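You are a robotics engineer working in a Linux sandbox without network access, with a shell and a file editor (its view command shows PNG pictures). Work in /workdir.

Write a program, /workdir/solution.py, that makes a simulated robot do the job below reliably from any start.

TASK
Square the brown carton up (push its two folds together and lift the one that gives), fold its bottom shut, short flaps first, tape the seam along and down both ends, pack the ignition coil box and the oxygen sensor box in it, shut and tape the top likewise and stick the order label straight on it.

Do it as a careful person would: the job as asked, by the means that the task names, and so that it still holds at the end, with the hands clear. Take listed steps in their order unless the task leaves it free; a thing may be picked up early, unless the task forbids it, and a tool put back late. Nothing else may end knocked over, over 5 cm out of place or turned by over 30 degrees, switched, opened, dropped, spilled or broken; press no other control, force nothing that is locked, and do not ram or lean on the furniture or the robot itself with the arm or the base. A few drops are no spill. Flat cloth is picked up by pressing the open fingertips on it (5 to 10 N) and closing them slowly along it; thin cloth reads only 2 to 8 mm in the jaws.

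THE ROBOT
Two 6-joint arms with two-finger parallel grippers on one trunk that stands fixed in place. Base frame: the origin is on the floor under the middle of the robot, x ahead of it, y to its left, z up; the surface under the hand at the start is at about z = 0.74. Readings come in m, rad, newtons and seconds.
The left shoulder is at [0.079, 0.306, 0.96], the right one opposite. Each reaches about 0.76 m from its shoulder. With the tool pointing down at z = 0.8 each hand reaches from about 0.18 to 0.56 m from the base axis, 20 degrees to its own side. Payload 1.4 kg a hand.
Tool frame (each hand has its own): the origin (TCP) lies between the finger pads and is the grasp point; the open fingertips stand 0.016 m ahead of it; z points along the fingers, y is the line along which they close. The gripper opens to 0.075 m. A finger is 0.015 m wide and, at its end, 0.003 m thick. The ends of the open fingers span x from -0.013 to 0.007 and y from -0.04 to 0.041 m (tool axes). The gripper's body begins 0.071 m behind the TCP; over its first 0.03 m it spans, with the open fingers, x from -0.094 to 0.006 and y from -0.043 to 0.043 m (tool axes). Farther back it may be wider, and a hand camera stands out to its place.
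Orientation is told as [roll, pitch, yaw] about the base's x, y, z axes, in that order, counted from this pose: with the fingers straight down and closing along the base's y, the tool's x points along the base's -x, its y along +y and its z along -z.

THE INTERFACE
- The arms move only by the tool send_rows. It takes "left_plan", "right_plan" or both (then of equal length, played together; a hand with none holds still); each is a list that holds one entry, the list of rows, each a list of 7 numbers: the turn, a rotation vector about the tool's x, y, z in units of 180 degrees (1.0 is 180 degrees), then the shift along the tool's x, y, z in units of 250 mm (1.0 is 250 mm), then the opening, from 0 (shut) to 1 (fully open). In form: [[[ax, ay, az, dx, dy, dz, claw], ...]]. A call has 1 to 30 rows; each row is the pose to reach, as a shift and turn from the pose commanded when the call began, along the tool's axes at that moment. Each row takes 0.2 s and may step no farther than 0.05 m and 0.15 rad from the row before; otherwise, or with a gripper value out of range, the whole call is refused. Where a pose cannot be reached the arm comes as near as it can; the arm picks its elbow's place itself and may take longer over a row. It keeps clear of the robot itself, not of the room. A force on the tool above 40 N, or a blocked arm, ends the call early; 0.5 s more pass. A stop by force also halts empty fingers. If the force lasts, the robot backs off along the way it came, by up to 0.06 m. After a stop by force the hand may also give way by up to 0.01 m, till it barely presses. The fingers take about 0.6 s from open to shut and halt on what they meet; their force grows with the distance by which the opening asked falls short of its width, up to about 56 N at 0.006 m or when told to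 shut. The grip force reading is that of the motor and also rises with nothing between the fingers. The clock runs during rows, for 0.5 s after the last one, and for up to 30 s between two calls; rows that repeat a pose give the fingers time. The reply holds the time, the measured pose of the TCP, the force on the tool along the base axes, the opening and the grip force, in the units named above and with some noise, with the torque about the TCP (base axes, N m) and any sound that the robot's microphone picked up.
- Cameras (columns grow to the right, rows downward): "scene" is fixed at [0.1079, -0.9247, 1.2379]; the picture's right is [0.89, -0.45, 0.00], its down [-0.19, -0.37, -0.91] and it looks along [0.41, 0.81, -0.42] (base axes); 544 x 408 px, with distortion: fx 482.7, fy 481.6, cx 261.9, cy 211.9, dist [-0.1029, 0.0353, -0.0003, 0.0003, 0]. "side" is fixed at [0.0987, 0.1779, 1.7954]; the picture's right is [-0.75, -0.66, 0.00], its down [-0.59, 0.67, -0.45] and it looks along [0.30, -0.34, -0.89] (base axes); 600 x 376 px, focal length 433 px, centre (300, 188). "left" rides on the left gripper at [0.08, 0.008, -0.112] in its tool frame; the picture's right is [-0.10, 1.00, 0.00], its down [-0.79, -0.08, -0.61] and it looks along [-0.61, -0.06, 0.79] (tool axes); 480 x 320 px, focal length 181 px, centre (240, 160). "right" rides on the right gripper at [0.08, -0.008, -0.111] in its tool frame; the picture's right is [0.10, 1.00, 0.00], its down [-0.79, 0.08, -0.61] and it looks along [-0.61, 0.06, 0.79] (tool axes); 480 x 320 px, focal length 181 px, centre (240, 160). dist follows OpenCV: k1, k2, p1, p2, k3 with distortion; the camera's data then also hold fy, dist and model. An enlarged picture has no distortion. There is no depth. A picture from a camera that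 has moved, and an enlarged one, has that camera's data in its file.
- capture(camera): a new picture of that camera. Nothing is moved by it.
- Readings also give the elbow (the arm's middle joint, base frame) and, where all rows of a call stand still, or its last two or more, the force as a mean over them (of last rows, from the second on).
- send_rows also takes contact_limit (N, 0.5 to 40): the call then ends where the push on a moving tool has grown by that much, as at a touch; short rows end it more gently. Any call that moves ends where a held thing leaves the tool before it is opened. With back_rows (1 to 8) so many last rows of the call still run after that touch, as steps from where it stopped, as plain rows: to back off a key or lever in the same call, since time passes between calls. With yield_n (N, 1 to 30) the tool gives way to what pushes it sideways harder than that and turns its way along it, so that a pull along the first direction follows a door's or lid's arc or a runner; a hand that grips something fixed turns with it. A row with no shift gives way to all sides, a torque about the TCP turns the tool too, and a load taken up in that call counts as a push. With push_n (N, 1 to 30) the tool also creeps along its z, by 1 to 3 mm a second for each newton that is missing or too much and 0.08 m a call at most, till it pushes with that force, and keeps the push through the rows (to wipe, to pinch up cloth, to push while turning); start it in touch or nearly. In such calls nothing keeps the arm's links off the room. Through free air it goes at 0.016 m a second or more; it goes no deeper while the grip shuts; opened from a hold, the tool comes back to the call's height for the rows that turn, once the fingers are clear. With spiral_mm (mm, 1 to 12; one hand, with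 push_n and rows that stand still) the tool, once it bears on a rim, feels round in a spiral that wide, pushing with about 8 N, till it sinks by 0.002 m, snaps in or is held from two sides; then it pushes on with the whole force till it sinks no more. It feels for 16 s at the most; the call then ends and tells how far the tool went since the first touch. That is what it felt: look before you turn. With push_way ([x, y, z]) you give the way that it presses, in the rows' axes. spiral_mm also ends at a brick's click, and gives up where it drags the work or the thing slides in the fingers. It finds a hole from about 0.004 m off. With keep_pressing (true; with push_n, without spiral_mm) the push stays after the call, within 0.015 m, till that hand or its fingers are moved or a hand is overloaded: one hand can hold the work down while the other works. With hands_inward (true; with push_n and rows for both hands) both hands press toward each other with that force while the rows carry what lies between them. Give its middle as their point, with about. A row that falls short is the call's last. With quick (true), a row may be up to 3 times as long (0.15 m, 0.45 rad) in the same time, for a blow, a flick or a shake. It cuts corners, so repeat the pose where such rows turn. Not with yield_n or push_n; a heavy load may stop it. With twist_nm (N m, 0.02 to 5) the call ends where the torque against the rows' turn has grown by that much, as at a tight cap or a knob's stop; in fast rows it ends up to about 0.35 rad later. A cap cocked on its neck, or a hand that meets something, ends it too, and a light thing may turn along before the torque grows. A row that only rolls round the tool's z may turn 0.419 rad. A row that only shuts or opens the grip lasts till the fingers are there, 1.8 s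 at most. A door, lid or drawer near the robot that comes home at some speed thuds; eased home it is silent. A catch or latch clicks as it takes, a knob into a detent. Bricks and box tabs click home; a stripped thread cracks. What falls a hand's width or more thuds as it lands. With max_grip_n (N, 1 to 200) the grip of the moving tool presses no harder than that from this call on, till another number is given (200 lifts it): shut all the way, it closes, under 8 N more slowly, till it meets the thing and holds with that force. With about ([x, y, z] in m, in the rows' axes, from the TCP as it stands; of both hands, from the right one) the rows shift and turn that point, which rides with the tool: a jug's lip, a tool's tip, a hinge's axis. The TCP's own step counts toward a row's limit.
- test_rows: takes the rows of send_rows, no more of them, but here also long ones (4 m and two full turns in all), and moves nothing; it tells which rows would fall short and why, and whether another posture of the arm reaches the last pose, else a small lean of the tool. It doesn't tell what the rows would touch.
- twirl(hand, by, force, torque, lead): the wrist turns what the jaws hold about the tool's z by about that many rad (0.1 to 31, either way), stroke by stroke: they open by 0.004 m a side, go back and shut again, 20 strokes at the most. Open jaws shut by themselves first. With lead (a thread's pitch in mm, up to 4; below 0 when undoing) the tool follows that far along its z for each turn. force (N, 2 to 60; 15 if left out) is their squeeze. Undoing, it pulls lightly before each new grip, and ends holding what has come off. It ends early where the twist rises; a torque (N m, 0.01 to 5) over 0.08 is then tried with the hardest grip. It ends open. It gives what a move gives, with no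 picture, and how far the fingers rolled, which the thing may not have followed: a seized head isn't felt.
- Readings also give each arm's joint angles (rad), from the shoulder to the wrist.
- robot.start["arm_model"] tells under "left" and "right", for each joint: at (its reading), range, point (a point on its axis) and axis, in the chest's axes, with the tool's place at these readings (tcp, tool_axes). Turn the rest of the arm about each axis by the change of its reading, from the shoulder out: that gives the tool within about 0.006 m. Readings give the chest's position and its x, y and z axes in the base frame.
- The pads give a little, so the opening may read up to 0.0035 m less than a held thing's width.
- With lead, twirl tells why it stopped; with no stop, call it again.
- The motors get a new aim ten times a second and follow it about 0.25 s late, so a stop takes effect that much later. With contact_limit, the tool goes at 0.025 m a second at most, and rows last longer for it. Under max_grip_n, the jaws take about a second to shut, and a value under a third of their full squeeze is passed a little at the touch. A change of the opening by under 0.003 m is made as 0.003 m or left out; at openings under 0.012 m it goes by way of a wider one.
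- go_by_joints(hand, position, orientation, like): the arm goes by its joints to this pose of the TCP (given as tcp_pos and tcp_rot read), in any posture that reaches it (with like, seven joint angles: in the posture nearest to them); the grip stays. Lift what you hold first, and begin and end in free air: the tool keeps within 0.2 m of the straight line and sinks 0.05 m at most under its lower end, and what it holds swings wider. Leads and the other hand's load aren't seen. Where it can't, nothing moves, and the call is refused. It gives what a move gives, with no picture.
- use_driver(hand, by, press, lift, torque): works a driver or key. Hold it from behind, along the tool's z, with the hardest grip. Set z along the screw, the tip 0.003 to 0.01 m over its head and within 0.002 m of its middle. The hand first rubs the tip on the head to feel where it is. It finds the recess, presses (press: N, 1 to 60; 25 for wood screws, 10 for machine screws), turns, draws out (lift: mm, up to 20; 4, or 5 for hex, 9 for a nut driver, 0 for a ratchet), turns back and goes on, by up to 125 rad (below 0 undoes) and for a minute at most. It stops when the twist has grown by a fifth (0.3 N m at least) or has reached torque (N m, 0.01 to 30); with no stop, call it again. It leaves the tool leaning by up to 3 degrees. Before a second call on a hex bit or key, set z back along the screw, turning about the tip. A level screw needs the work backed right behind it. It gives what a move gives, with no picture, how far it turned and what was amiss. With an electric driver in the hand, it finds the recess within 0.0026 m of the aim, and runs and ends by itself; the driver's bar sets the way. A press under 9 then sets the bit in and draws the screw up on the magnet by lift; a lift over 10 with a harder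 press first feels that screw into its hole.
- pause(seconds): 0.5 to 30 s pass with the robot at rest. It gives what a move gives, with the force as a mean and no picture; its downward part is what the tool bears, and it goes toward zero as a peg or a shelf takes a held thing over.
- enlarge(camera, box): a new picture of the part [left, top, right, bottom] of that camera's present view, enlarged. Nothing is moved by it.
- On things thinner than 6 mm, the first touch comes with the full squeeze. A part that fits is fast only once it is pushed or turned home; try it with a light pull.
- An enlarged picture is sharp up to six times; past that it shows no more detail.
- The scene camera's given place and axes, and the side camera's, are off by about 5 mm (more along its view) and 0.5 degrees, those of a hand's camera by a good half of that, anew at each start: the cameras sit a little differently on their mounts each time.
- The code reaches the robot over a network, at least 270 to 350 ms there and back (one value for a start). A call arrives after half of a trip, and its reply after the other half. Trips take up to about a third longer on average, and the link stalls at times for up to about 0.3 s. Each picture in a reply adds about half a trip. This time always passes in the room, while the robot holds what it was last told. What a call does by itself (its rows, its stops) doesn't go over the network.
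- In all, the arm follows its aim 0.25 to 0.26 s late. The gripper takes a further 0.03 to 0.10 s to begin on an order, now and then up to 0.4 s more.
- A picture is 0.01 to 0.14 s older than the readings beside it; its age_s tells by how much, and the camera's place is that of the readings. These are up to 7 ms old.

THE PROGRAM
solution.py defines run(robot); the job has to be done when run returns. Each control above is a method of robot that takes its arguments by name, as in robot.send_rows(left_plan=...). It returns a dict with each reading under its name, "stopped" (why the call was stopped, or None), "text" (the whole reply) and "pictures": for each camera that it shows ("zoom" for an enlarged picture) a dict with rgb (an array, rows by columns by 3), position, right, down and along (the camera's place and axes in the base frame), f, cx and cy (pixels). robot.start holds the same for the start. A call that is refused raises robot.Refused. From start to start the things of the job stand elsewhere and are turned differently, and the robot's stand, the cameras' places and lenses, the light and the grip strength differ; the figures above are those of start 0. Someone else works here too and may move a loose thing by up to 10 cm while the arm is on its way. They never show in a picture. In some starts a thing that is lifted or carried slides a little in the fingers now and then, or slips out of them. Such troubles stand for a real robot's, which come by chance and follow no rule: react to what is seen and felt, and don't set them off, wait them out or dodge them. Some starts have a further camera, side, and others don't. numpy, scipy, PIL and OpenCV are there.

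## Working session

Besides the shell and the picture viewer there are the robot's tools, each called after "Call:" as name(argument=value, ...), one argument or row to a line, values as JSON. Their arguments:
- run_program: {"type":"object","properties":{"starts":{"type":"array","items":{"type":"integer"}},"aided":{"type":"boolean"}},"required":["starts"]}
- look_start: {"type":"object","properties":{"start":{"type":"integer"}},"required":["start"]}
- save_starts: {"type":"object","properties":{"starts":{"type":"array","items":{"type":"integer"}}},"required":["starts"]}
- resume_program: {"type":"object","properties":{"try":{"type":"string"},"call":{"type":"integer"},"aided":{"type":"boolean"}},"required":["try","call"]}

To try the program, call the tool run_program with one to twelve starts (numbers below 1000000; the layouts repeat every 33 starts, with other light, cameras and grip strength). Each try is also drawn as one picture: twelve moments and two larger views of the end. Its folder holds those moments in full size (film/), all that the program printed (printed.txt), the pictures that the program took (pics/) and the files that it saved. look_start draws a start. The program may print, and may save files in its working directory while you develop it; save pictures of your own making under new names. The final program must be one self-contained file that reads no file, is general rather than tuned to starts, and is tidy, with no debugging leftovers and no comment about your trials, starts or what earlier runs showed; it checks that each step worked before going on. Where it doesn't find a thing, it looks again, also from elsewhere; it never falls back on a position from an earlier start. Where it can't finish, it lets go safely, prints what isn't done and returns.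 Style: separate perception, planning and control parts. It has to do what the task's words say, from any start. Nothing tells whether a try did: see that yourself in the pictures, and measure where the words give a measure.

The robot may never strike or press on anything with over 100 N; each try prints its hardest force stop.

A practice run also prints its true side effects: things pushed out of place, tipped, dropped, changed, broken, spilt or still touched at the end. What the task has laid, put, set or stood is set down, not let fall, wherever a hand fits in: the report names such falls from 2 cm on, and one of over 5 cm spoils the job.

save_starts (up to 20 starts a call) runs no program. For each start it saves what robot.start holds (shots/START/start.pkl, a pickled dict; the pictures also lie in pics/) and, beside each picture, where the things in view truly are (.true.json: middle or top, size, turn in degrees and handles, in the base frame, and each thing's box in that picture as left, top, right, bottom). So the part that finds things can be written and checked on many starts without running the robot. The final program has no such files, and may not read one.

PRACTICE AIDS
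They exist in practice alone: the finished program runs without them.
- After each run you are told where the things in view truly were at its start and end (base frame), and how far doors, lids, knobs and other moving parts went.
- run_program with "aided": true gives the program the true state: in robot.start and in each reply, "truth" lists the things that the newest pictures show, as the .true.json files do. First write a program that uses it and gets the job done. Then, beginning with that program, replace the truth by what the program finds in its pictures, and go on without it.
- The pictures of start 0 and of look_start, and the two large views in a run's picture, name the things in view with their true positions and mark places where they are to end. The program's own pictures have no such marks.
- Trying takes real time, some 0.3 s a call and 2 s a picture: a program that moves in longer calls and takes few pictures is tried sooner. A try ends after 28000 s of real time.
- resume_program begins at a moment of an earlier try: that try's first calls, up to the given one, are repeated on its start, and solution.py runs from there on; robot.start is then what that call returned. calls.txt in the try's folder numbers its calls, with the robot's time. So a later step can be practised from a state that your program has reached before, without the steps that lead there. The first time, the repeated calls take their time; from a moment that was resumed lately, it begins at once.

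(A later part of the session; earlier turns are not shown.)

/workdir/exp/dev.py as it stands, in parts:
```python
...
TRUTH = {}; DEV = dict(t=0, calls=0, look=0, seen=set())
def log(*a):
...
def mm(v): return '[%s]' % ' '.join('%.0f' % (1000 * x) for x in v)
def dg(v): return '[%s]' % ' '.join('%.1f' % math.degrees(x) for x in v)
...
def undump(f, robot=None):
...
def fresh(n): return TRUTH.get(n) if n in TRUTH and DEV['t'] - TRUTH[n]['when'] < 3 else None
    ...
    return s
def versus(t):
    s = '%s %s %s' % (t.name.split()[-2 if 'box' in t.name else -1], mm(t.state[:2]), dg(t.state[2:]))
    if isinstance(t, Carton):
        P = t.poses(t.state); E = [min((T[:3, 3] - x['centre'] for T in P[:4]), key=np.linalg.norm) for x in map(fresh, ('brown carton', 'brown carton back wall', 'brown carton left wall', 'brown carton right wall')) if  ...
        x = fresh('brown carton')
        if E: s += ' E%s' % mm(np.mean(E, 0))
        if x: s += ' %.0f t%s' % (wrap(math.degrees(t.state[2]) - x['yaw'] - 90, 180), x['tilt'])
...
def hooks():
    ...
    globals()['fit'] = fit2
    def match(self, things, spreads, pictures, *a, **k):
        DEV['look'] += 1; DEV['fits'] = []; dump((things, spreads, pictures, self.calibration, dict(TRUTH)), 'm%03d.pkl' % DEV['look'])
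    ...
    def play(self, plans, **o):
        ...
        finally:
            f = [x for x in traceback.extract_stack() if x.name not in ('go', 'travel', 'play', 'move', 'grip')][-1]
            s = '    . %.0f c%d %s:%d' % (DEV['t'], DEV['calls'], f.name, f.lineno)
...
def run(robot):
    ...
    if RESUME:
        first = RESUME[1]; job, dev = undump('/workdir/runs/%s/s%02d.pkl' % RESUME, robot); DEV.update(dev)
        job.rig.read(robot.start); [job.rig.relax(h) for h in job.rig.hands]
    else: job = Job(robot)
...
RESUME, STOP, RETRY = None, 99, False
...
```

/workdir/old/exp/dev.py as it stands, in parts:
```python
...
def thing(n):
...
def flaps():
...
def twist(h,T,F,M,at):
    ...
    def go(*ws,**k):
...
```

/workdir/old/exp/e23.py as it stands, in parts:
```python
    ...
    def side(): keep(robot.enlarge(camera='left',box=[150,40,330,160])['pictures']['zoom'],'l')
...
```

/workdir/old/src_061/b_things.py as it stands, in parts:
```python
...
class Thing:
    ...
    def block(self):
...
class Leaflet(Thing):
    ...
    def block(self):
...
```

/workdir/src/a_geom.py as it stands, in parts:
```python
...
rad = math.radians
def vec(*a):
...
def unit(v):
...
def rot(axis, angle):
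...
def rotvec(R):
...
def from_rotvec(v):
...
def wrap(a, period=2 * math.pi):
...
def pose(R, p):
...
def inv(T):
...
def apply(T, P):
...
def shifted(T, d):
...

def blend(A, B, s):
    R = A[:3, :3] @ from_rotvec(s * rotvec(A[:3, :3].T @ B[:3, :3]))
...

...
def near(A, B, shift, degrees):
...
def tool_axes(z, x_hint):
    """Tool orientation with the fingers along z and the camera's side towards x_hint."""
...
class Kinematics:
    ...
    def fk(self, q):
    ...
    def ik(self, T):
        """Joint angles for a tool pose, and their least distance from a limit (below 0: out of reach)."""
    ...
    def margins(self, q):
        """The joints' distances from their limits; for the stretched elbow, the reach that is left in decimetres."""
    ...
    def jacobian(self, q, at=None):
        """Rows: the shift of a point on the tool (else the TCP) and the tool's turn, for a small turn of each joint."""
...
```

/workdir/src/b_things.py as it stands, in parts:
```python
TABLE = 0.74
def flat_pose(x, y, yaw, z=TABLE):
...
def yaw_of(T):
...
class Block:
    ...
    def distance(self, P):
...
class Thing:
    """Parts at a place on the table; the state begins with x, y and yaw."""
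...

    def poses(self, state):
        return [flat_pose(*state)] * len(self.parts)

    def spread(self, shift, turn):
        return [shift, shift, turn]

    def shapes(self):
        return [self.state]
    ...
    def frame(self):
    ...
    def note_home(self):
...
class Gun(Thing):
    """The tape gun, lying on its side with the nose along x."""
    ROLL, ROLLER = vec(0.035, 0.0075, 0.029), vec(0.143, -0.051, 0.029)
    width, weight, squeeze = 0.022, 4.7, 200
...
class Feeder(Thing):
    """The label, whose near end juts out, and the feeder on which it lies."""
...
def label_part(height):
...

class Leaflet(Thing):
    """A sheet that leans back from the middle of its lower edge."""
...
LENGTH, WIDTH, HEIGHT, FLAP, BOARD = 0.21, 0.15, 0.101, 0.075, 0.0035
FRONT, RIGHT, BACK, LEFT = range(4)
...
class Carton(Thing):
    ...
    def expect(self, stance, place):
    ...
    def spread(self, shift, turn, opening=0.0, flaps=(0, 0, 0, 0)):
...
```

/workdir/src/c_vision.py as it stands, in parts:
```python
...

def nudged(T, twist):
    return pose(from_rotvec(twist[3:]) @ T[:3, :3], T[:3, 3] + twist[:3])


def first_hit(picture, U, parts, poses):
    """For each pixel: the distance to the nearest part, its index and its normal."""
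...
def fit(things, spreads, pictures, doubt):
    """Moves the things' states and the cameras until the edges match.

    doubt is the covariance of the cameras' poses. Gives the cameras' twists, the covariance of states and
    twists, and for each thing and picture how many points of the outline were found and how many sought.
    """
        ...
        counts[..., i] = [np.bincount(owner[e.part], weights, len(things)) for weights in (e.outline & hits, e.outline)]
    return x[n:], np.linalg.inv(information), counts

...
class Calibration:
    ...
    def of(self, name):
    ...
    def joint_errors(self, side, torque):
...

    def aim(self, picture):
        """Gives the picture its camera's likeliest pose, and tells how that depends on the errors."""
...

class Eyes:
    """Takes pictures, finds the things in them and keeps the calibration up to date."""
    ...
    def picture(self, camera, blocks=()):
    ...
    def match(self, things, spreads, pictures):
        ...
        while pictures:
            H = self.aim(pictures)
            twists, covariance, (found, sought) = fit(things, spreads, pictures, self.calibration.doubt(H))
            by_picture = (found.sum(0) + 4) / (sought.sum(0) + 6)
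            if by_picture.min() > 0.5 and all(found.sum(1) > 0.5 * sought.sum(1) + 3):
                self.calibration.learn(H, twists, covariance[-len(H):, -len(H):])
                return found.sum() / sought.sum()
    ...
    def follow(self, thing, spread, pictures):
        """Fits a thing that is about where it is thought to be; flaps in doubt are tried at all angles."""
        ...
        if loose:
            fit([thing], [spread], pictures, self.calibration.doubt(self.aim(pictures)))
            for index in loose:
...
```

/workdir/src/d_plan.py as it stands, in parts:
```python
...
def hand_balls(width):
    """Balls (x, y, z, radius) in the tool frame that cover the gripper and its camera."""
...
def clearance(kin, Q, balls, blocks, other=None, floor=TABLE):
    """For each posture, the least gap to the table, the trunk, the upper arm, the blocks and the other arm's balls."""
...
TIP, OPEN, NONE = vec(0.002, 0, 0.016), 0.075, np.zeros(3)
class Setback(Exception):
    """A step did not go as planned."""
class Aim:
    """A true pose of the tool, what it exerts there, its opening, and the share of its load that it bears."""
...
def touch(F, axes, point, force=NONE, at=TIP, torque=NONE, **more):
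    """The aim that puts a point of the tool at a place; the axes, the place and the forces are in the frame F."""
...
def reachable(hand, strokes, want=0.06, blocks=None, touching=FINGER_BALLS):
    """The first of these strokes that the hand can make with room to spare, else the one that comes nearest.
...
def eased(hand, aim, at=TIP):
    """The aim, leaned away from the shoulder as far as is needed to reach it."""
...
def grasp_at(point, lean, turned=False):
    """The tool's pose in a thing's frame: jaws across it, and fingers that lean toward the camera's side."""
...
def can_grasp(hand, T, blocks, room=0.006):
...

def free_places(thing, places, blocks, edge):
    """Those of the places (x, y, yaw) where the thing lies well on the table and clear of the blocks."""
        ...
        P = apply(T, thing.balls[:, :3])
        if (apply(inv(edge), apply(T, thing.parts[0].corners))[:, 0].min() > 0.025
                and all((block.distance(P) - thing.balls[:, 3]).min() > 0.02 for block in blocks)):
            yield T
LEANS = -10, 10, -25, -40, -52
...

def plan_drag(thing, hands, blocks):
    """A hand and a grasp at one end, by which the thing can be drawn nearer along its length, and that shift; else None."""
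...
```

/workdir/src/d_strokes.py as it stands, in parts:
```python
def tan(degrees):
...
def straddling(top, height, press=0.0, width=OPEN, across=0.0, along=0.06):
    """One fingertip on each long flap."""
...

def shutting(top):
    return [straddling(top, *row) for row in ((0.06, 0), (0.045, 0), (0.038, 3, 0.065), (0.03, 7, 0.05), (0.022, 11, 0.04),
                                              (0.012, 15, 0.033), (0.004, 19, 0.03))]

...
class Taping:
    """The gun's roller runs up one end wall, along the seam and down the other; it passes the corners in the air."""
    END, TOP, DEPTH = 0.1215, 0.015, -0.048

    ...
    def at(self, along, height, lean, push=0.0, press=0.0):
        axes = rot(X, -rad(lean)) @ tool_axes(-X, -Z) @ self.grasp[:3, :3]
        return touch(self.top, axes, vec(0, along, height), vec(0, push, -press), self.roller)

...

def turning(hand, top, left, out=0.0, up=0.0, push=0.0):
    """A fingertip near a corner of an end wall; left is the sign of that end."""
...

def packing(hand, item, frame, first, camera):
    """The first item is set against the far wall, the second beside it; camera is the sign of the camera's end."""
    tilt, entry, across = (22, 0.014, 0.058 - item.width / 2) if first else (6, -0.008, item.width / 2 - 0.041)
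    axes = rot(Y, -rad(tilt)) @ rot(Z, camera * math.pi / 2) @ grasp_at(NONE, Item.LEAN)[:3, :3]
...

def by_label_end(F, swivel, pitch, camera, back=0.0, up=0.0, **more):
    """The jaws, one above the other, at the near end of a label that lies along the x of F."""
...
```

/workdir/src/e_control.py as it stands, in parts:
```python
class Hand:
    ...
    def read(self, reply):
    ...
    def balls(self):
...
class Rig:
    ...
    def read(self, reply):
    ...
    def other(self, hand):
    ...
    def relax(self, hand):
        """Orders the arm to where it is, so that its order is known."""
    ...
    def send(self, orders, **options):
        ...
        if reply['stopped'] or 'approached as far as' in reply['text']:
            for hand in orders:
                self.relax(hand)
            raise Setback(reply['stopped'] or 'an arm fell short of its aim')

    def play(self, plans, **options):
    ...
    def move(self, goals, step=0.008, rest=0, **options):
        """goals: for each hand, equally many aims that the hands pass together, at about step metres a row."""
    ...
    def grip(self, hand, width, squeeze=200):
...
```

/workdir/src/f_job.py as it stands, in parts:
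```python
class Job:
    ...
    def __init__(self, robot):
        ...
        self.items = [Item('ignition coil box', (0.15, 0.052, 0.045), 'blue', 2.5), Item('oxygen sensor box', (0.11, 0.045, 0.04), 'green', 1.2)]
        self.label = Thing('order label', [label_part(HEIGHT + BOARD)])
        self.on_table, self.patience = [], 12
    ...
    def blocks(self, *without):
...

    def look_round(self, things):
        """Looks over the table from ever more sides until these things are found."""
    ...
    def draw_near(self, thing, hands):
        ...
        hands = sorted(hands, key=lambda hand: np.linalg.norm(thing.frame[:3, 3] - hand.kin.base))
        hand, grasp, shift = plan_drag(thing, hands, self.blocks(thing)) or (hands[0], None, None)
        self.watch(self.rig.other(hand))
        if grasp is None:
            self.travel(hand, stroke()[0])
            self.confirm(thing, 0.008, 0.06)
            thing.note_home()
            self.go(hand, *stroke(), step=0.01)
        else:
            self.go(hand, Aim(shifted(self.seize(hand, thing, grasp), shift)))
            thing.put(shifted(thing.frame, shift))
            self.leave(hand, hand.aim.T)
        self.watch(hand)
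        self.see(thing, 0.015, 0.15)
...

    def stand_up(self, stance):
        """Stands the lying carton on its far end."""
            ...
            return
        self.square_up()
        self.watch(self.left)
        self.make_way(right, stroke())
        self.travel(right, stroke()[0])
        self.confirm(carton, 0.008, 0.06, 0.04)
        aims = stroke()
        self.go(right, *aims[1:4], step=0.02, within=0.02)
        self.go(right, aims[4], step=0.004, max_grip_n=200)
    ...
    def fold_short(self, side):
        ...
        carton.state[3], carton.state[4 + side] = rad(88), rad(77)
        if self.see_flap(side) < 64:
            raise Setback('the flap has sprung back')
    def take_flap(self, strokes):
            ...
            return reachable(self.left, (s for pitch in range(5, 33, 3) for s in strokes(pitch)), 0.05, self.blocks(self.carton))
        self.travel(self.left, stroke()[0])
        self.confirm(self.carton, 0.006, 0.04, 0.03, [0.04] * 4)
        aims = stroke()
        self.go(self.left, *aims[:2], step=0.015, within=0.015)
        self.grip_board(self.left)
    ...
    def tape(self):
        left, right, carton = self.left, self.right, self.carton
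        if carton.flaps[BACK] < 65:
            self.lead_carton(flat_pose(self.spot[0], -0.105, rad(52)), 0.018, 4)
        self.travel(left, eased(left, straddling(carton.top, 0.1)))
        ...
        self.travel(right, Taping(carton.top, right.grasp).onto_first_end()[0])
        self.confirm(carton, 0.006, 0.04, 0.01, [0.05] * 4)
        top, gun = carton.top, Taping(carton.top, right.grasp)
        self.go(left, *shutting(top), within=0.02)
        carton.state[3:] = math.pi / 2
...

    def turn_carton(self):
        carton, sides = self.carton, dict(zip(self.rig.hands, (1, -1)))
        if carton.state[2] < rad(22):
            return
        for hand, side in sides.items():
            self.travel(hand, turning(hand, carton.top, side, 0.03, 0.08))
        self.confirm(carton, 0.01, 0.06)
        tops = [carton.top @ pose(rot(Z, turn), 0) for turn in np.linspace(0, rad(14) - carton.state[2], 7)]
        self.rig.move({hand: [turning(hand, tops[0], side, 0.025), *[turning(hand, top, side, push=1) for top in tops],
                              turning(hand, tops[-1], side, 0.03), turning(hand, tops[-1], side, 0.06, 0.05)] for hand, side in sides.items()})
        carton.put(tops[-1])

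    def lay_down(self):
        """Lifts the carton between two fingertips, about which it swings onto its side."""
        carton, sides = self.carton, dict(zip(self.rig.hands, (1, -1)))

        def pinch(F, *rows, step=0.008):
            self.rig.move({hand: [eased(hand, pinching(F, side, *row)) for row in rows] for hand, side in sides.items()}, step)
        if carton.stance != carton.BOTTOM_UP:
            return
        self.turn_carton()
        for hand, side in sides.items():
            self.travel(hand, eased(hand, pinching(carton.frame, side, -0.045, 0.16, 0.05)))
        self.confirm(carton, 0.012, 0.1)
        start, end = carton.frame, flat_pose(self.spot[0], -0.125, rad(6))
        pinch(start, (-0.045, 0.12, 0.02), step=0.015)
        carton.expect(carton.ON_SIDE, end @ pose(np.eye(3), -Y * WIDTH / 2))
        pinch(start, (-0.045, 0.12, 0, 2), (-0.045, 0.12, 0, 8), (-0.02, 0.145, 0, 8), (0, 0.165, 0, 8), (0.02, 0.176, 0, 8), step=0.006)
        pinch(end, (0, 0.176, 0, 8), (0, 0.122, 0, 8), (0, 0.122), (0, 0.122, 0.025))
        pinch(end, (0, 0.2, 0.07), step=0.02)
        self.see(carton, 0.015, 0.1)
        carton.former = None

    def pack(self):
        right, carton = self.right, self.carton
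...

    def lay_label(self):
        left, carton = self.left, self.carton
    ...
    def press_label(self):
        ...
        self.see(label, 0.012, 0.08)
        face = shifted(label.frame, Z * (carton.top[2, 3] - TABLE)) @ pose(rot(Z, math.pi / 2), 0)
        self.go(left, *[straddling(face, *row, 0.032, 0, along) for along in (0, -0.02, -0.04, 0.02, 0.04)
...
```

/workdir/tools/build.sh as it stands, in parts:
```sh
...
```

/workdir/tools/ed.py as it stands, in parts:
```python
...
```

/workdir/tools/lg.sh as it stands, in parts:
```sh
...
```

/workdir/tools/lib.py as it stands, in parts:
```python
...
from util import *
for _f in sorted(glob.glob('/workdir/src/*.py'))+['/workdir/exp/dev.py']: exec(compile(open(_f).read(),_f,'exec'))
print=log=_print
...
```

```bash
cd /workdir && cat > /tmp/t1.py <<'E'
exec(open('/workdir/tools/lib.py').read())
job,dev=undump('runs/063_start30/s13.pkl')
it=job.items[0]; h=job.left; print(it.state, job.edge[:2,3])
for lean in (-10,10,-25):
  for turned in (0,1):
    for tilt in (-15,0,15):
        g=grasp_at(it.handle,lean,turned); g[:3,:3]=rot(X,rad(tilt))@g[:3,:3]
        T=it.frame@g; q,m=h.kin.ik(T)
        print(lean,turned,tilt,'%.2f'%m,h.kin.margins(q).argmin(),mm([clearance(h.kin,q,hand_balls(w),[],floor=0)[0] for w in (OPEN,.064)]))
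L=pickle.load(open('tools/layouts.pkl','rb'))
k=list(L)[0] if isinstance(L,dict) else 0
print(type(L),L[k])
E
python3 /tmp/t1.py | cut -c1-400; cat tools/dry.py | head -70 | cut -c1-200
```

```text
[ 0.226  0.159 -1.354] [0.186 0.   ]
-10 0 -15 -0.22 5 [-0 5]
-10 0 0 -0.40 5 [-21 -15]
-10 0 15 -0.61 5 [-36 -32]
-10 1 -15 0.67 2 [3 8]
-10 1 0 0.50 2 [-12 -7]
-10 1 15 0.37 2 [-24 -19]
10 0 -15 -0.05 5 [-12 -7]
10 0 0 -0.17 5 [-25 -20]
10 0 15 -0.31 5 [-32 -30]
10 1 -15 0.76 3 [6 11]
10 1 0 0.79 2 [-8 -3]
10 1 15 0.69 2 [-19 -14]
-25 0 -15 -0.34 5 [5 10]
-25 0 0 -0.55 5 [-10 -5]
-25 0 15 -0.80 5 [-25 -20]
-25 1 -15 0.49 2 [-0 5]
-25 1 0 0.30 2 [-15 -10]
-25 1 15 0.14 2 [-26 -21]
<class 'dict'> {'things': {'carton': array([ 0.43 , -0.312,  0.686,  0.035, -0.   ,  0.   ,  0.   , -0.   ]), 'coil': array([ 0.303,  0.005, -1.466]), 'sensor': array([ 0.483,  0.004, -2.025]), 'label feeder': array([0.647, 0.011, 0.279]), 'tape gun': array([ 0.654, -0.626,  2.673]), 'leaflet': array([ 0.704, -0.286,  0.025])}, 'edge': array([[ 1.   , -0.02 ,  0.   ,  0.232],
       [ 0.02 ,  1.   ,  0.   ,  0.   ],
       [ 0.   ,  0.   ,  1.   ,  0.74 ],
       [ 0.   ,  0.   ,  0.   ,  1.   ]])}
"""kinematic dry run of the job on the saved layouts: dry.py [-v] [-from k] STARTS"""
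exec(open('/workdir/tools/lib.py').read())
import traceback
LAY=pickle.load(open('/workdir/tools/layouts.pkl','rb'))
LAY[0]['things']['tape gun']=vec(.587,-.612,0); LAY[15]['things']['tape gun']=vec(.533,-.565,-.1)
class Mock:
    class Refused(Exception): pass
    def __init__(s,n):
        s.start=start(n); s.t=0; s.calls=0
        s.T={h:pose(from_rpy(s.start[h+'_tcp_rot']),s.start[h+'_tcp_pos']) for h in K}
    def rep(s):
        s.calls+=1; r=dict(stopped=None,text='')
        for h in s.job.rig.hands:
            T=h.kin.fk(h.wanted); r[h.side+'_tcp_pos']=T[:3,3]; r[h.side+'_tcp_rot']=to_rpy(T[:3,:3]); r[h.side+'_gripper_width']=max(s.w.get(h.side,.075),s.held)
        return r
    w={}; held=.003
    def send_rows(s,**k):
        for h in K:
            if h+'_plan' in k:
                rows=k[h+'_plan'][0]; T0=s.T[h]; assert len(rows)<=30
                for r in rows:
                    T=T0@pose(from_rotvec(np.array(r[:3])*np.pi),np.array(r[3:6])*.25); d,a=gap(T,s.T[h]); assert d<=0.05 and a<=0.15,(d,a); s.T[h]=T; s.w[h]=r[6]*.075
        s.t+=.2*len(rows)+.9; return s.rep()
    def go_by_joints(s,**k): return s.rep()
    def pause(s,seconds): s.t+=seconds; return s.rep()
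STAT={}
def note(k,v): STAT[k]=min(STAT.get(k,9),v)
_play=Rig.play
def play(self,plans,**o):
    job=self.robot.job; n=len(next(iter(plans.values()))); B={}; mine={}
    for h in self.hands:
        Q=np.array([h.kin.ik(a.T)[0] for a in plans.get(h,[h.aim]*n)]); B[h]=arm_balls(h.kin,Q,h.balls())
        if h in plans:
            c=h.side[0]; M=[h.posture(a) for a in plans[h]]; mine['m'+c]=min(m[2].min() for m in M)
            bl=job.blocks(job.carton,*([TAKING] if TAKING else []))
            if bl: mine['obst'+c]=min((b.distance(B[h][0])-B[h][1]).min() for b in bl)
            mine['body'+c]=clearance(h.kin,np.array([m[1] for m in M]),hand_balls(h.width),[],floor=0).min()
            mine['cam'+c]=(B[h][0][:,[*range(8),31,32,35],2]-B[h][1][[*range(8),31,32,35]]).min()-TABLE
            if sys._getframe(1).f_code.co_name=='travel' and job.on_table and n>8: mine['cart'+c]=(job.carton.blocks()[0].distance(B[h][0])-B[h][1])[2:-4].min()
    (P,a),(S,b)=B.values(); mine['arms']=(np.linalg.norm(P[:,:,None]-S[:,None],axis=3)-a[:,None]-b).min()
    for k,v in mine.items(): note(k,v)
    if VERB and bad(mine):
        f=[x for x in traceback.extract_stack() if 'f_job' in x.filename and x.name not in('go','travel')][-1]; print('       line',f.lineno,f.line[:70],bad(mine))
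    return _play(self,plans,**o)
Rig.play=play
def bad(d): return ' '.join('%s=%.3f'%(k,v) for k,v in d.items() if v<(.012 if k[0]=='m' else .008))
TAKING=None
for nm in ('take','put','seize'):
    def wrapf(f,nm=nm):
        def g(self,hand,*a):
            global TAKING; old=TAKING; TAKING=a[0] if nm!='put' else hand.load; self.rig.robot.held=TAKING.width
            try: return f(self,hand,*a)
            finally: TAKING=old; self.rig.robot.held=.003
        return g
    setattr(Job,nm,wrapf(getattr(Job,nm)))
def see(self,*a,**k): self.rig.robot.looks+=1
Job.see=see
if os.path.exists('/workdir/tools/dry_extra.py'): exec(open('/workdir/tools/dry_extra.py').read())
def make(n):
    m=Mock(n); m.looks=0; job=m.job=Job(m)
    job.on_table=[job.carton,*job.items,job.feeder,job.gun,job.leaflet]
    for t,k in zip(job.on_table,('carton','coil','sensor','label feeder','tape gun','leaflet')): t.state=LAY[n]['things'][k].copy()
    job.edge=LAY[n]['edge']; job.choose_spot()
    for h in job.rig.hands: job.watch(h)
    return m,job
args=sys.argv[1:]; VERB='-v' in args; args=[a for a in args if a!='-v']; upto=99
if args and args[0]=='-to': upto=int(args[1]); args=args[2:]
if __name__=='__main__':
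  for n in map(int,args):
    t0=time.time(); m,job=make(n); out=[]
```

```bash
cd /workdir && grep -h "approached as far" runs/063_start*/log.txt | sed 's/.*arm can: //' | cut -c1-150 | sort | uniq -c | sort -rn | head -8; tools/lg.sh 063_start24 160 167 120 | sed 's/ C\[.*//'; cat tools/dry_extra.py | cut -c1-200; tail -12 tools/dry.py | cut -c1-200
```

```text
      2 row 6 (row 6: the arm would meet the robot's body; short by 0.01 m and 0.035 rad)"]
      1 row 8 (row 8: the arm would meet the robot's body; short by 0.008 m and 0.0 rad)"]
      1 row 6 (row 6: the arm would meet the robot's body; short by 0.011 m and 0.035 rad)"]
      1 row 6 (row 6: the arm would meet the robot's body; short by 0.009 m and 0.035 rad)"]
      1 row 6 (row 6: the arm would meet the robot's body; short by 0.008 m and 0.035 rad)"]
      1 row 16 (row 16: the arm would meet the robot's body; short by 0.01 m and 0.0 rad)"]
      1 row 1 (row 1: the arm can't take that pose from this posture; short by 0.0 m and 0.07 rad)"]
      1 row 1 (row 1: the arm can't take that pose from this posture; short by 0.0 m and 0.052 rad)"]
. 487 c206 leave_flap:1800 |l [377 -34 964] e[5 1 2] F[0 1 1] w21.5
. 489 c207 leave_flap:1801 |l [334 -3 965] e[5 -1 -1] F[1 -0 1] w21.5
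m40 ok carton [422 -105] [52.1 88.6 41.6 90.9 46.0 87.7] E[-2 1 -1] 0 t90 lw=89 fb=40 rb=87 bb=45 lb=87 |x1
. 500 c212 tape:1840 |l [378 -69 1016] e[3 -1 0] F[1 -1 0] w74.7
. 508 c214 seize:1590 |r [454 -674 847] e[-3 -3 3] F[-1 2 -1] w74.5
m41 ok gun [492 -635] [25.2] E[-1 3] 0 t0 |x1
. 512 c217 seize:1593 |r [452 -672 751] e[-4 1 -3] F[-3 5 -0] w74.5
. 514 c218 seize:1594 |r [452 -673 749] e[-4 1 -5] F[-0 0 2] w21.9
Job.see=lambda self,*a,**k:(see(self),[])[1]
tape_contrast=lambda *a:np.ones(3)
area_inside=lambda *a:1
Taping.feel=_feel
_dn=Job.draw_near
def dn(self,thing,hands):
    global TAKING; TAKING=thing; before=thing.state.copy(); last=[]; w=self.watch
    self.watch=lambda h,*a:(last.append((h,h.aim.T)),w(h,*a)); _dn(self,thing,hands); del self.watch; TAKING=None
    hook=np.allclose(before,thing.state); m=self.rig.robot; m.hops=getattr(m,'hops','')+(' HOOK-' if hook else ' DRAG-')+thing.name[:4]
    if hook:
        hand,T=last[-1]; p=apply(inv(thing.frame),T[:3,3]); far=-np.sign(apply(inv(thing.frame), hand.kin.base)[1]); piv=-p[0]*.45
        thing.put(thing.frame@pose(rot(Z,math.atan(-far*.062/(p[0]-piv))),X*piv)@pose(np.eye(3),-X*piv))
Job.draw_near=dn
        try:
            for k in range(3):
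                try: f(*a); break
                except Setback as e:
                    if 'lay where' not in str(e) or k==2: raise
                    out.append('HOOK '+str(e)[4:12])
        except Setback as e:
            x=[x for x in traceback.extract_tb(e.__traceback__) if 'f_job' in x.filename and x.name not in('go','travel')][-1]
            out.append('%d %s FAIL %s line %d'%(i,f.__name__,e,x.lineno)); break
        if f.__name__=='lay_label' and STAT['obstl']>-.002: del STAT['obstl']
        if bad(STAT) or time.time()-t1>8: out.append('%d %s %s (%.0fs)'%(i,f.__name__,bad(STAT),time.time()-t1))
    print(n,round(job.spot[0],3),getattr(m,'hops',''),'%d calls %d looks %.0f s cpu %.0f |'%(m.calls,m.looks,m.t,time.time()-t0),' | '.join(out),flush=True)
```

```bash
cd /workdir && ls runs/063_start25/film | head -5; grep -h -E "square_up:17(14|18|22)" runs/063_start{1,7,17,26,28,29}/log.txt | sed 's/.*|r //; s/ w[0-9.]* / /' | paste - - - | cut -c1-210; cp -r src old/src_063
```

```text
00_0s.png
01_15s.png
02_49s.png
03_61s.png
04_91s.png
[427 -372 744] e[1 8 -0] F[-3 -4 1] C[433 -115 742] -89 t0 lw=2	[424 -216 888] e[-0 -27 2] F[0 -7 17] C[434 -116 743] -90 t1 lw=94 lt=2	[420 -205 929] e[-4 2 -2] F[1 0 -1] C[445 -97 742] -89 t0 lw=86
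[407 -408 747] e[1 4 3] F[2 -8 3] C[417 -151 742] -91 t0 lw=2	[411 -249 890] e[1 -24 2] F[-2 -6 18] C[417 -149 743] -92 t1 lw=93 lt=3	[407 -243 931] e[-2 0 -4] F[-3 1 -1] C[421 -139 742] -88 t0 lw=86
[440 -388 749] e[3 6 4] F[3 -9 4] C[451 -132 742] -91 t0 lw=2	[443 -232 894] e[-1 -28 4] F[-2 -6 18] C[453 -132 743] -91 t1 lw=93 lt=4	[442 -221 932] e[-1 2 -4] F[-2 1 -1] C[474 -111 742] -88 t0 lw=87
[420 -382 747] e[3 3 3] F[0 -5 2] C[438 -123 742] -94 t0 lw=2	[434 -223 891] e[0 -24 3] F[-1 -7 16] C[439 -126 743] -95 t1 lw=96 lt=3	[431 -218 930] e[-1 -0 -4] F[1 1 -2] C[459 -106 742] -94 t0 lw=87
[450 -383 747] e[4 4 2] F[2 -6 3] C[436 -127 742] -89 t0 lw=2	[445 -227 893] e[0 -27 5] F[-1 -7 18] C[434 -125 743] -88 t1 lw=93 lt=4	[444 -218 933] e[-0 0 -1] F[-1 0 -1] C[453 -106 742] -84 t0 lw=86
[429 -412 748] e[6 4 4] F[-1 -4 3] C[419 -154 742] -89 t0 lw=2	[424 -256 895] e[0 -27 5] F[-2 -8 18] C[421 -155 743] -89 t1 lw=94 lt=4	[424 -247 935] e[0 1 -1] F[-2 -0 -0] C[426 -136 742] -87 t0 lw=86
```

```bash
cd /workdir && cat > /tmp/e1.py <<'E'
exec(open('/workdir/tools/ed.py').read())
# control: small shortfalls are borne
sub(C,"""            for hand in orders:
                self.relax(hand)
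            raise Setback(reply['stopped'] or 'an arm fell short of its aim')
""","""            short = not all(near(hand.kin.fk(hand.q), hand.kin.fk(hand.ordered), 0.03, 10) for hand in orders)
            for hand in orders:
                self.relax(hand)
            if reply['stopped'] or short:
                raise Setback(reply['stopped'] or 'an arm fell short of its aim')
""")
# geometry
sub(V,'''def nudged(T, twist):
    return pose(from_rotvec(twist[3:]) @ T[:3, :3], T[:3, 3] + twist[:3])


''','')
sub(G,"def blend(",'''def nudged(T, twist):
    return pose(from_rotvec(twist[3:]) @ T[:3, :3], T[:3, 3] + twist[:3])


def blend(''')
sub(T,'''class Leaflet(Thing):''','''class Label(Thing):
    """The label on the carton; rise is the slope toward its near end while the jaws still hold that."""
    rise = 0

    def __init__(self):
        super().__init__('order label', [label_part(0)])

    def poses(self, state):
        return [flat_pose(*state, TABLE + HEIGHT + BOARD + 0.04 * self.rise) @ pose(rot(Y, self.rise), 0)]


class Held(Thing):
    """A hand's load; the state is its shift and turn about the TCP."""
    SLIP = vec(0.002, 0, 0.002, 0, rad(4), 0)

    def __init__(self, hand):
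        super().__init__(hand.load.name, hand.load.parts, [0] * 6)
        self.hand, self.tool = hand, hand.pose
        slip = np.kron(np.eye(2), self.tool[:3, :3]) * self.SLIP
        self.slip = slip @ slip.T

    def poses(self, state):
        return [nudged(self.tool, state) @ inv(self.hand.grasp)] * len(self.parts)

    @property
    def grasp(self):
        return inv(self.poses(self.state)[0]) @ self.hand.pose


class Leaflet(Thing):''')
# vision
sub(V,"    return x[n:], np.linalg.inv(information), counts","    return x[-len(doubt):], np.linalg.inv(information), counts")
sub(V,"doubt is the covariance of the cameras' poses. Gives the cameras' twists, the covariance of states and\n    twists,",
 "doubt is the covariance of the poses of a held thing and the cameras. Gives their twists, the covariance of states and\n    twists,")
between(V,"    def aim(self, picture):","class Eyes",'''    def slopes(self, side, kin, q, torque, point=None):
        """How the shift of a point on the tool, and the tool's turn, depend on the errors."""
        J, H = kin.jacobian(q + self.joint_errors(side, torque), point), np.zeros((6, len(self.x)))
        H[:, self.where[side][:self.MOUNT.start]] = np.hstack([J, J, (J * torque).reshape(6, 2, 3).sum(2), np.eye(6, 3)])
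        return H

    def aim(self, picture):
        """Gives the picture its camera's likeliest pose, and tells how that depends on the errors."""
        x, T, H = self.of(picture.camera), picture.told, np.zeros((6, len(self.x)))
        if picture.arm:
            kin, q, torque = picture.arm
            T = shifted(kin.fk(q + self.joint_errors(picture.camera, torque)) @ inv(kin.fk(q)) @ T, x[self.BASE])
            H = self.slopes(picture.camera, *picture.arm, T[:3, 3])
        axes = H[:, self.where[picture.camera][-6:]] = np.kron(np.eye(2), T[:3, :3] if picture.arm else np.eye(3))
        picture.T = nudged(T, axes @ x[-6:])
        return H

    def doubt(self, H):
        return H @ self.P @ H.T + np.diag(np.square(self.NOISE * (len(H) // 6)))

    def learn(self, H, doubt, twists, covariance):
        gain = self.P @ H.T @ np.linalg.inv(doubt)
        self.x, self.P = self.x + gain @ twists, self.P + gain @ (covariance - doubt) @ gain.T


''')
sub(V,"""            H = self.aim(pictures)
            twists, covariance, (found, sought) = fit(things, spreads, pictures, self.calibration.doubt(H))
""","""            H, doubt = self.doubt(things[-1], pictures)
            twists, covariance, (found, sought) = fit(things, spreads, pictures, doubt)
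""")
sub(V,"self.calibration.learn(H, twists,","self.calibration.learn(H, doubt, twists,")
sub(V,"    def match(self,",'''    def doubt(self, thing, pictures):
        """How the poses of the cameras, and of the thing if it is held, depend on the errors; and their covariance."""
        H, slip = self.aim(pictures), 0
        if isinstance(thing, Held):
            hand, slip = thing.hand, np.pad(thing.slip, (0, len(H)))
            H = np.vstack([self.calibration.slopes(hand.side, hand.kin, hand.q, hand.torque), H])
        return H, self.calibration.doubt(H) + slip

    def match(self,''')
sub(V,"fit([thing], [spread], pictures, self.calibration.doubt(self.aim(pictures)))","fit([thing], [spread], pictures, self.doubt(thing, pictures)[1])")
# taping model
sub(T,"vec(0.143, -0.051, 0.029)","vec(0.138, -0.051, 0.029)")
sub(S,"END, TOP, DEPTH = 0.1215, 0.015, -0.048","END, TOP, DEPTH, GIVE = 0.1215, 0.015, -0.045, 0.0007")
sub(S,"vec(0, along, height), vec(0, push, -press), self.roller)","vec(0, along + self.GIVE * push, height), vec(0, push, -press), self.roller)")
sub(S,'''def shutting(top):
    return [straddling(top, *row) for row in ((0.06, 0), (0.045, 0), (0.038, 3, 0.065), (0.03, 7, 0.05), (0.022, 11, 0.04),
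                                              (0.012, 15, 0.033), (0.004, 19, 0.03))]''','''def shutting(top, ajar):
    rows = ((0.045, 0), (0.038, 3, 0.065), (0.03, 7, 0.05), (0.022, 11, 0.04), (0.012, 15, 0.033)) if ajar else ((0.02, 0, 0.03), (0.002, 2, 0.03))
    return [straddling(top, *row) for row in ((0.06, 0), *rows, (0.004, 19, 0.03))]''')
# drag
between(P,"def plan_drag",None,'''def plan_drag(thing, hands, blocks, edge):
    """A hand, a grasp and a shift that draw the thing nearer by one end, or else away from the trunk; else None."""
    def drags():
        for lean, hand, end in itertools.product(LEANS, hands, thing.ends):
            shift = thing.frame[:3, 0] * math.copysign(0.07, end[0])
            if unit(hand.kin.base - apply(thing.frame, end)) @ shift > 0.035:
                yield hand, grasp_at(vec(end[0] * 0.85, *thing.handle[1:]), lean, end[0] < 0), shift
        for tilt, lean, hand, turned in itertools.product((-18, 18, -28, 28), LEANS[:2], hands, (True, False)):
            if thing.state[0] < 0.3:
                yield hand, nudged(grasp_at(thing.handle, lean, turned), np.r_[NONE, X * rad(tilt)]), X * 0.04
    for hand, grasp, shift in drags():
        if lies_on_table(thing, shifted(thing.frame, shift), edge) and all(can_grasp(hand, shifted(thing.frame @ grasp, d), blocks) for d in (0, shift)):
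            return hand, grasp, shift
''')
sub(P,'''def free_places(''','''def lies_on_table(thing, T, edge):
    return apply(inv(edge) @ T, thing.parts[0].corners)[:, 0].min() > 0.025


def free_places(''')
sub(P,'''        if (apply(inv(edge), apply(T, thing.parts[0].corners))[:, 0].min() > 0.025
                and all((block.distance(P) - thing.balls[:, 3]).min() > 0.02 for block in blocks)):''','''        if lies_on_table(thing, T, edge) and all((block.distance(P) - thing.balls[:, 3]).min() > 0.02 for block in blocks):''')
sub(J,"""plan_drag(thing, hands, self.blocks(thing)) or (hands[0], None, None)
        self.watch(self.rig.other(hand))
        if grasp is None:
            self.travel(hand, stroke()[0])
            self.confirm(thing, 0.008, 0.06)
            thing.note_home()
            self.go(hand, *stroke(), step=0.01)
        else:
            self.go(hand, Aim(shifted(self.seize(hand, thing, grasp), shift)))
            thing.put(shifted(thing.frame, shift))
            self.leave(hand, hand.aim.T)
""","""plan_drag(thing, hands, self.blocks(thing), self.edge) or (hands[0], None, None)
        self.watch(self.rig.other(hand))
        if grasp is not None:
            self.go(hand, Aim(shifted(self.seize(hand, thing, grasp), shift)))
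            thing.put(shifted(thing.frame, shift))
            self.leave(hand, hand.aim.T)
        elif lies_on_table(thing, shifted(thing.frame, -0.06 * X), self.edge):
            aims = self.line_up(hand, stroke, thing, 0.008, 0.06)
            thing.note_home()
            self.go(hand, *aims, step=0.01)
""")
sub(J,'''    def look_round(self''','''    def line_up(self, hand, stroke, thing, *spread):
        """Goes to where stroke() begins, and plans it anew after a last look at the thing."""
        self.travel(hand, stroke()[0])
        self.confirm(thing, *spread)
        aims = stroke()
        if not near(aims[0].T, hand.aim.T, 0.06, 25):
            self.travel(hand, aims[0])
        return aims

    def check_grasp(self, hand, thing, *spread):
        """Sees the hand's load beside the thing, and notes how it now sits in the jaws."""
        held, before = Held(hand), hand.grasp
        pictures = [self.eyes.picture(camera, self.blocks(thing)) for camera in self.eyes.first]
        if not self.eyes.match([thing, held], [thing.spread(*spread)], pictures):
            raise Setback('the %s is not to be seen beside the %s' % (held.name, thing.name))
        hand.grasp = held.grasp
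        if not near(before, hand.grasp, 0.012, 8):
            raise Setback('the %s has slid in the jaws' % held.name)

    def look_round(self''')
sub(J,"""        self.travel(right, stroke()[0])
        self.confirm(carton, 0.008, 0.06, 0.04)
        aims = stroke()
""","""        aims = self.line_up(right, stroke, carton, 0.008, 0.06, 0.04)
""")
sub(J,"""        self.travel(right, stroke()[0])
        self.confirm(carton, 0.006, 0.04, 0.03, [0.04] * 4)
        aims = stroke()
""","""        aims = self.line_up(right, stroke, carton, 0.006, 0.04, 0.03, [0.04] * 4)
""")
sub(J,"""        self.travel(self.left, stroke()[0])
        self.confirm(self.carton, 0.006, 0.04, 0.03, [0.04] * 4)
        aims = stroke()
""","""        aims = self.line_up(self.left, stroke, self.carton, 0.006, 0.04, 0.03, [0.04] * 4)
""")
sub(J,"""        self.travel(right, stroke()[0])
        self.confirm(carton, 0.006, 0.04, 0, [0.04] * 4)
        down = stroke()
""","""        down = self.line_up(right, stroke, carton, 0.006, 0.04, 0, [0.04] * 4)
""")
sub(J,"self.see_flap(side) < 64","self.see_flap(side) < 52")
sub(S,"0.058 - item.width / 2","0.062 - item.width / 2")
sub(J,"""        if carton.flaps[BACK] < 65:
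            self.lead_carton""","""        ajar = carton.flaps[BACK] < 65
        if ajar:
            self.lead_carton""")
sub(J,"""        self.confirm(carton, 0.006, 0.04, 0.01, [0.05] * 4)
        top, gun""","""        self.check_grasp(right, carton, 0.006, 0.04, 0.01, [0.05] * 4)
        top, gun""")
sub(J,"*shutting(top)","*shutting(top, ajar)")
# sliding the lying tube
sub(J,"""        self.square_up()
        self.watch(self.left)
""","""        self.square_up()
        self.slide_tube()
        self.watch(self.left)
""")
sub(J,'''    def stand_up(self''','''    def pinch(self, F, *rows, step=0.008):
        self.rig.move({hand: [pinching(hand, F, *row) for row in rows] for hand in self.rig.hands}, step)

    def slide_tube(self):
        """Slides the lying tube between two fingertips to where its flap can be taken."""
        carton, goal, middle = self.carton, flat_pose(self.spot[0] + 0.012, -0.19, rad(3)), pose(np.eye(3), Y * WIDTH / 2)
        for _ in range(3):
            if near(carton.frame, goal, 0.042, 14):
                return
            for hand in self.rig.hands:
                self.travel(hand, pinching(hand, carton.frame @ middle, 0, 0.16, 0.05))
            self.confirm(carton, 0.008, 0.06, 0.04)
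            self.pinch(carton.frame @ middle, (-0.01, 0.09, 0.025), (-0.01, 0.09, 0, 2), (-0.01, 0.09, 0, 6))
            self.pinch(goal @ middle, (-0.01, 0.092, 0, 6), (-0.01, 0.092), (-0.01, 0.092, 0.025), (0, 0.2, 0.07))
            carton.put(goal)
            self.see(carton, 0.015, 0.1, 0.1)
        raise Setback('the carton does not follow the fingers')

    def stand_up(self''')
between(J,"    def turn_carton(self):","    def pack(self):",'''    def turn_carton(self):
        carton = self.carton
        if carton.state[2] < rad(22):
            return
        for hand in self.rig.hands:
            self.travel(hand, turning(hand, carton.top, 0.03, 0.08))
        self.confirm(carton, 0.01, 0.06)
        tops = [carton.top @ pose(rot(Z, turn), 0) for turn in np.linspace(0, rad(14) - carton.state[2], 7)]
        self.rig.move({hand: [turning(hand, tops[0], 0.025), *[turning(hand, top, push=1) for top in tops],
                              turning(hand, tops[-1], 0.03), turning(hand, tops[-1], 0.06, 0.05)] for hand in self.rig.hands})
        carton.put(tops[-1])

    def lay_down(self):
        """Lifts the carton between two fingertips, about which it swings onto its side."""
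        carton = self.carton
        if carton.stance != carton.BOTTOM_UP:
            return
        self.turn_carton()
        for hand in self.rig.hands:
            self.travel(hand, pinching(hand, carton.frame, -0.045, 0.16, 0.05))
        self.confirm(carton, 0.012, 0.1)
        start, end = carton.frame, flat_pose(self.spot[0], -0.125, rad(6))
        self.pinch(start, (-0.045, 0.12, 0.02), step=0.015)
        carton.expect(carton.ON_SIDE, end @ pose(np.eye(3), -Y * WIDTH / 2))
        self.pinch(start, (-0.045, 0.12, 0, 2), (-0.045, 0.12, 0, 8), (-0.02, 0.145, 0, 8), (0, 0.165, 0, 8), (0.02, 0.176, 0, 8), step=0.006)
        self.pinch(end, (0, 0.176, 0, 8), (0, 0.122, 0, 8), (0, 0.122), (0, 0.122, 0.025))
        self.pinch(end, (0, 0.2, 0.07), step=0.02)
        self.see(carton, 0.015, 0.1)
        carton.former = None

''')
between(S,"def turning(","def packing(",'''def turning(hand, top, out=0.0, up=0.0, push=0.0):
    """A fingertip near a corner of the end wall on the hand's own side."""
    left, axes = (1, tool_axes(-Z - Y * 0.55, -X)) if hand.side == 'left' else (-1, tool_axes(-Z + Y * 0.1, Y))
    return eased(hand, touch(top, axes, vec(0.055 * left, (0.112 + out) * left, up - 0.02), -Y * push * left, width=0))


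def pinching(hand, F, x, z, out=0.0, push=0.0):
    """A fingertip that points at an end wall, as a pivot for the carton."""
    left, way = (1, (0.15, -0.8, -0.56)) if hand.side == 'left' else (-1, (0.3, 0.8, -0.52))
    return eased(hand, touch(F, tool_axes(way, -X), vec(x, (0.109 + out) * left, z), vec(0, -left, 0.06) * push, width=0))


''')
open(S,'a').write('''

def dabbing(hand, F, along, height, press=0.0):
    """Two fingertips side by side on a label that lies along the x of F."""
    return eased(hand, touch(F, tool_axes(-Z - X * 0.1, -X), vec(along, 0, height), -Z * press, width=0.032))
''')
sub(J,"self.label = Thing('order label', [label_part(HEIGHT + BOARD)])","self.label = None")
between(J,"    def lay_label(self):",None,'''    def label_place(self):
        return self.carton.top @ pose(rot(Z, -math.pi / 2), (-0.038, 0, BOARD / 2))

    def take_label(self):
        """Gives the way in which the left jaws hold it."""
        left, feeder = self.left, self.feeder

        def source():
            return shifted(feeder.frame, Z * Feeder.HEIGHT)
        strokes = (lifting_label(source(), grasp) + laying_label(self.label_place(), grasp) for grasp in label_grasps())
        grasp = inv(source()) @ reachable(left, strokes, blocks=self.blocks())[2].T
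        aims = self.line_up(left, lambda: lifting_label(source(), grasp), feeder, 0.006, 0.04)
        self.go(left, *aims[:3], within=0.012)
        self.rig.grip(left, 0)
        self.go(left, *aims[3:], step=0.012)
        return grasp

    def lay_label(self):
        """The left hand lays the label on till it lies straight, and lets go once the right hand has pressed its far end down."""
        left, right = self.left, self.right
        self.watch(right)
        if self.label and self.eyes.follow(self.label, self.label.spread(0.02, 0.2), self.eyes.pictures(self.label, [])):
            return
        grasp, label = self.take_label(), Label()
        self.label, place = label, self.label_place()
        self.travel(left, laying_label(place, grasp)[0])
        for tries_left in (2, 1, 0):
            self.go(left, *laying_label(place, grasp)[1:3], step=0.006)
            self.travel(right, dabbing(right, self.label_place(), 0.085, 0.05))
            label.put(self.label_place())
            label.rise = rad(8)
            self.see(label, 0.01, 0.1)
            if near(label.frame, shifted(self.label_place(), -Z * (HEIGHT + BOARD)), 0.01, 2.5) or not tries_left:
                break
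            self.go(left, *laying_label(place, grasp)[1::-1])
            place = self.label_place() @ inv(shifted(label.frame, Z * (HEIGHT + BOARD))) @ place
        face, label.rise = shifted(label.frame, Z * (HEIGHT + BOARD)), 0
        self.go(right, *[dabbing(right, face, 0.035, *row) for row in ((0.025, 0), (0.002, 0), (0.002, 10))])
        self.go(left, *laying_label(place, grasp)[3:], step=0.006)
        self.watch(left)

    def press_label(self):
        right, label = self.right, self.label
        self.feeder.parts, label.rise = self.feeder.parts[-1:], 0
        face = shifted(label.frame, Z * (HEIGHT + BOARD))
        if right.idle:
            self.travel(right, dabbing(right, face, 0.04, 0.05))
        self.go(right, *[dabbing(right, face, along, *row) for along in (0.04, 0.02, 0, -0.02, -0.04)
                         for row in ((0.015, 0), (0.002, 0), (0.002, 9), (0.002, 0), (0.015, 0))], dabbing(right, face, 0.06, 0.08))
        self.see(label, 0.008, 0.05)
''')
between(S,"def by_label_end(","def dabbing(",'''def label_grasps():
    """The jaws, one above the other, at the near end of a label that lies along x."""
    for pitch, swivel, camera in itertools.product((5, 10, 15, 20, 25), (0, 15, -15, 30, -30, 45, -45, 60, -60), (1, -1)):
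        way = rot(Z, rad(swivel)) @ X
        yield touch(np.eye(4), tool_axes(way - Z * tan(pitch), np.cross(Z, way) * camera), -0.04 * X).T


def by_label_end(F, grasp, back, up, width=None):
    return Aim(F @ shifted(grasp, Z * up - unit(grasp[:3, 2] * (1, 1, 0)) * back), width=width)


def lifting_label(F, grasp):
    return [by_label_end(F, grasp, *row) for row in ((0.04, 0.05, 0.036), (0.025, 0.004), (0, 0), (0.005, 0.02), (0.01, 0.1), (0.01, 0.18))]


def laying_label(F, grasp):
    return [by_label_end(F, grasp, *row) for row in ((0, 0.14), (0, 0.07), (0, 0.02), (0, 0.024, 0.015), (0.03, 0.03), (0.05, 0.08))]


''')
E
python3 /tmp/e1.py && cat > /tmp/e2.py <<'E'
exec(open('/workdir/tools/ed.py').read())
# the label's frame lies on the carton's top
sub(T,'''    def poses(self, state):
        return [flat_pose(*state, TABLE + HEIGHT + BOARD + 0.04 * self.rise) @ pose(rot(Y, self.rise), 0)]
''','''    def poses(self, state):
        return [flat_pose(*state, TABLE + HEIGHT + BOARD + 0.04 * self.rise) @ pose(rot(Y, self.rise), 0)]

    @property
    def frame(self):
        return flat_pose(*self.state, TABLE + HEIGHT + BOARD)
''')
sub(J,"shifted(self.label_place(), -Z * (HEIGHT + BOARD))","self.label_place()")
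sub(J,"        face, label.rise = shifted(label.frame, Z * (HEIGHT + BOARD)), 0\n","")
sub(J,"        face = shifted(label.frame, Z * (HEIGHT + BOARD))\n","")
sub(J,"shifted(label.frame, Z * (HEIGHT + BOARD))","label.frame",0)
sub(J,"dabbing(right, face,","dabbing(right, label.frame,",0)
D='exp/dev.py'
sub(D,"""    if isinstance(t, Carton):
        P =""","""    if isinstance(t, Held):
        d = inv(t.hand.grasp) @ t.grasp; s = 'HELD slip %s %s' % (mm(d[:3, 3]), dg(rotvec(d[:3, :3])))
        if 'job' in DEV: s += ' roller %s%s' % (mm(apply(inv(DEV['job'].carton.top) @ t.poses(t.state)[0], Gun.ROLLER)), true_roller(t.hand))
    elif isinstance(t, Carton):
        P =""")
sub(D,"def versus(t):","""def true_roller(h):
    g, c = fresh('red tape gun'), TRUTH.get('brown carton')
    if not (g and c): return ''
    top = DEV['job'].carton.top; R = rot(Z, yaw_of(top) + wrap(rad(c['yaw'] + 90) - yaw_of(top), math.pi))
    mid = c['centre'] - R[:, 0] * 0.07675 * np.sign((c['centre'] - top[:3, 3]) @ R[:, 0]); mid[2] = top[2, 3]
    G = (h.pose @ inv(h.grasp))[:3, :3]; a, b = G @ unit((-0.093, -0.0192, 0)), unit(np.subtract(g['handles'][0], g['centre']))
    return ' R' + mm((g['centre'] + from_rotvec(np.cross(a, b)) @ G @ (Gun.ROLLER * (1, 1, 0)) - mid) @ R)
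def versus(t):""")
sub(D,"            x = fresh('brown carton')\n            log(s","            if f.name == 'tape' and self.right in plans: s += true_roller(self.right)\n            x = fresh('brown carton')\n            log(s")
sub(D,"('go', 'travel', 'play', 'move', 'grip')","('go', 'travel', 'play', 'move', 'grip', 'line_up', 'pinch')")
open('tools/dry_extra.py','a').write("Job.check_grasp=lambda *a:None\n")
E
python3 /tmp/e2.py && python3 tools/dry.py -v 30 3 2>&1 | cut -c1-200 | tail -30
```

```text
       line 529 self.go(left, *aims[:3], within=0.012) obstl=0.007
       line 530 self.rig.grip(left, 0) obstl=0.007
       line 531 self.go(left, *aims[3:], step=0.012) obstl=0.003
30 0.415  DRAG-igni 266 calls 53 looks 969 s cpu 32 | 
       line 531 self.go(left, *aims[3:], step=0.012) obstl=0.003
3 0.415  263 calls 51 looks 972 s cpu 31 | 
```

```bash
cd /workdir && cat > /tmp/e2.py <<'E'
exec(open('/workdir/tools/ed.py').read())
D='exp/dev.py'
sub(D,"""        first = RESUME[1]; job, dev = undump('/workdir/runs/%s/s%02d.pkl' % RESUME, robot); DEV.update(dev)
""","""        global STOP
        c = [(undump('/workdir/runs/%s/s%02d.pkl' % r[:2], robot), r) for r in RESUME]
        (job, dev), r = min(c, key=lambda c: abs(c[0][1]['t'] - robot.start['time_s'])); DEV.update(dev); first, STOP = r[1:]
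        if first <= 20: job.label = None
""")
E
python3 /tmp/e2.py; tools/build.sh 'RETRY=False; cv2.setNumThreads(1); RESUME=[("063_start29",10,11),("063_start3",20,99),("063_start25",5,6)]'
```

```text
(no output)
```

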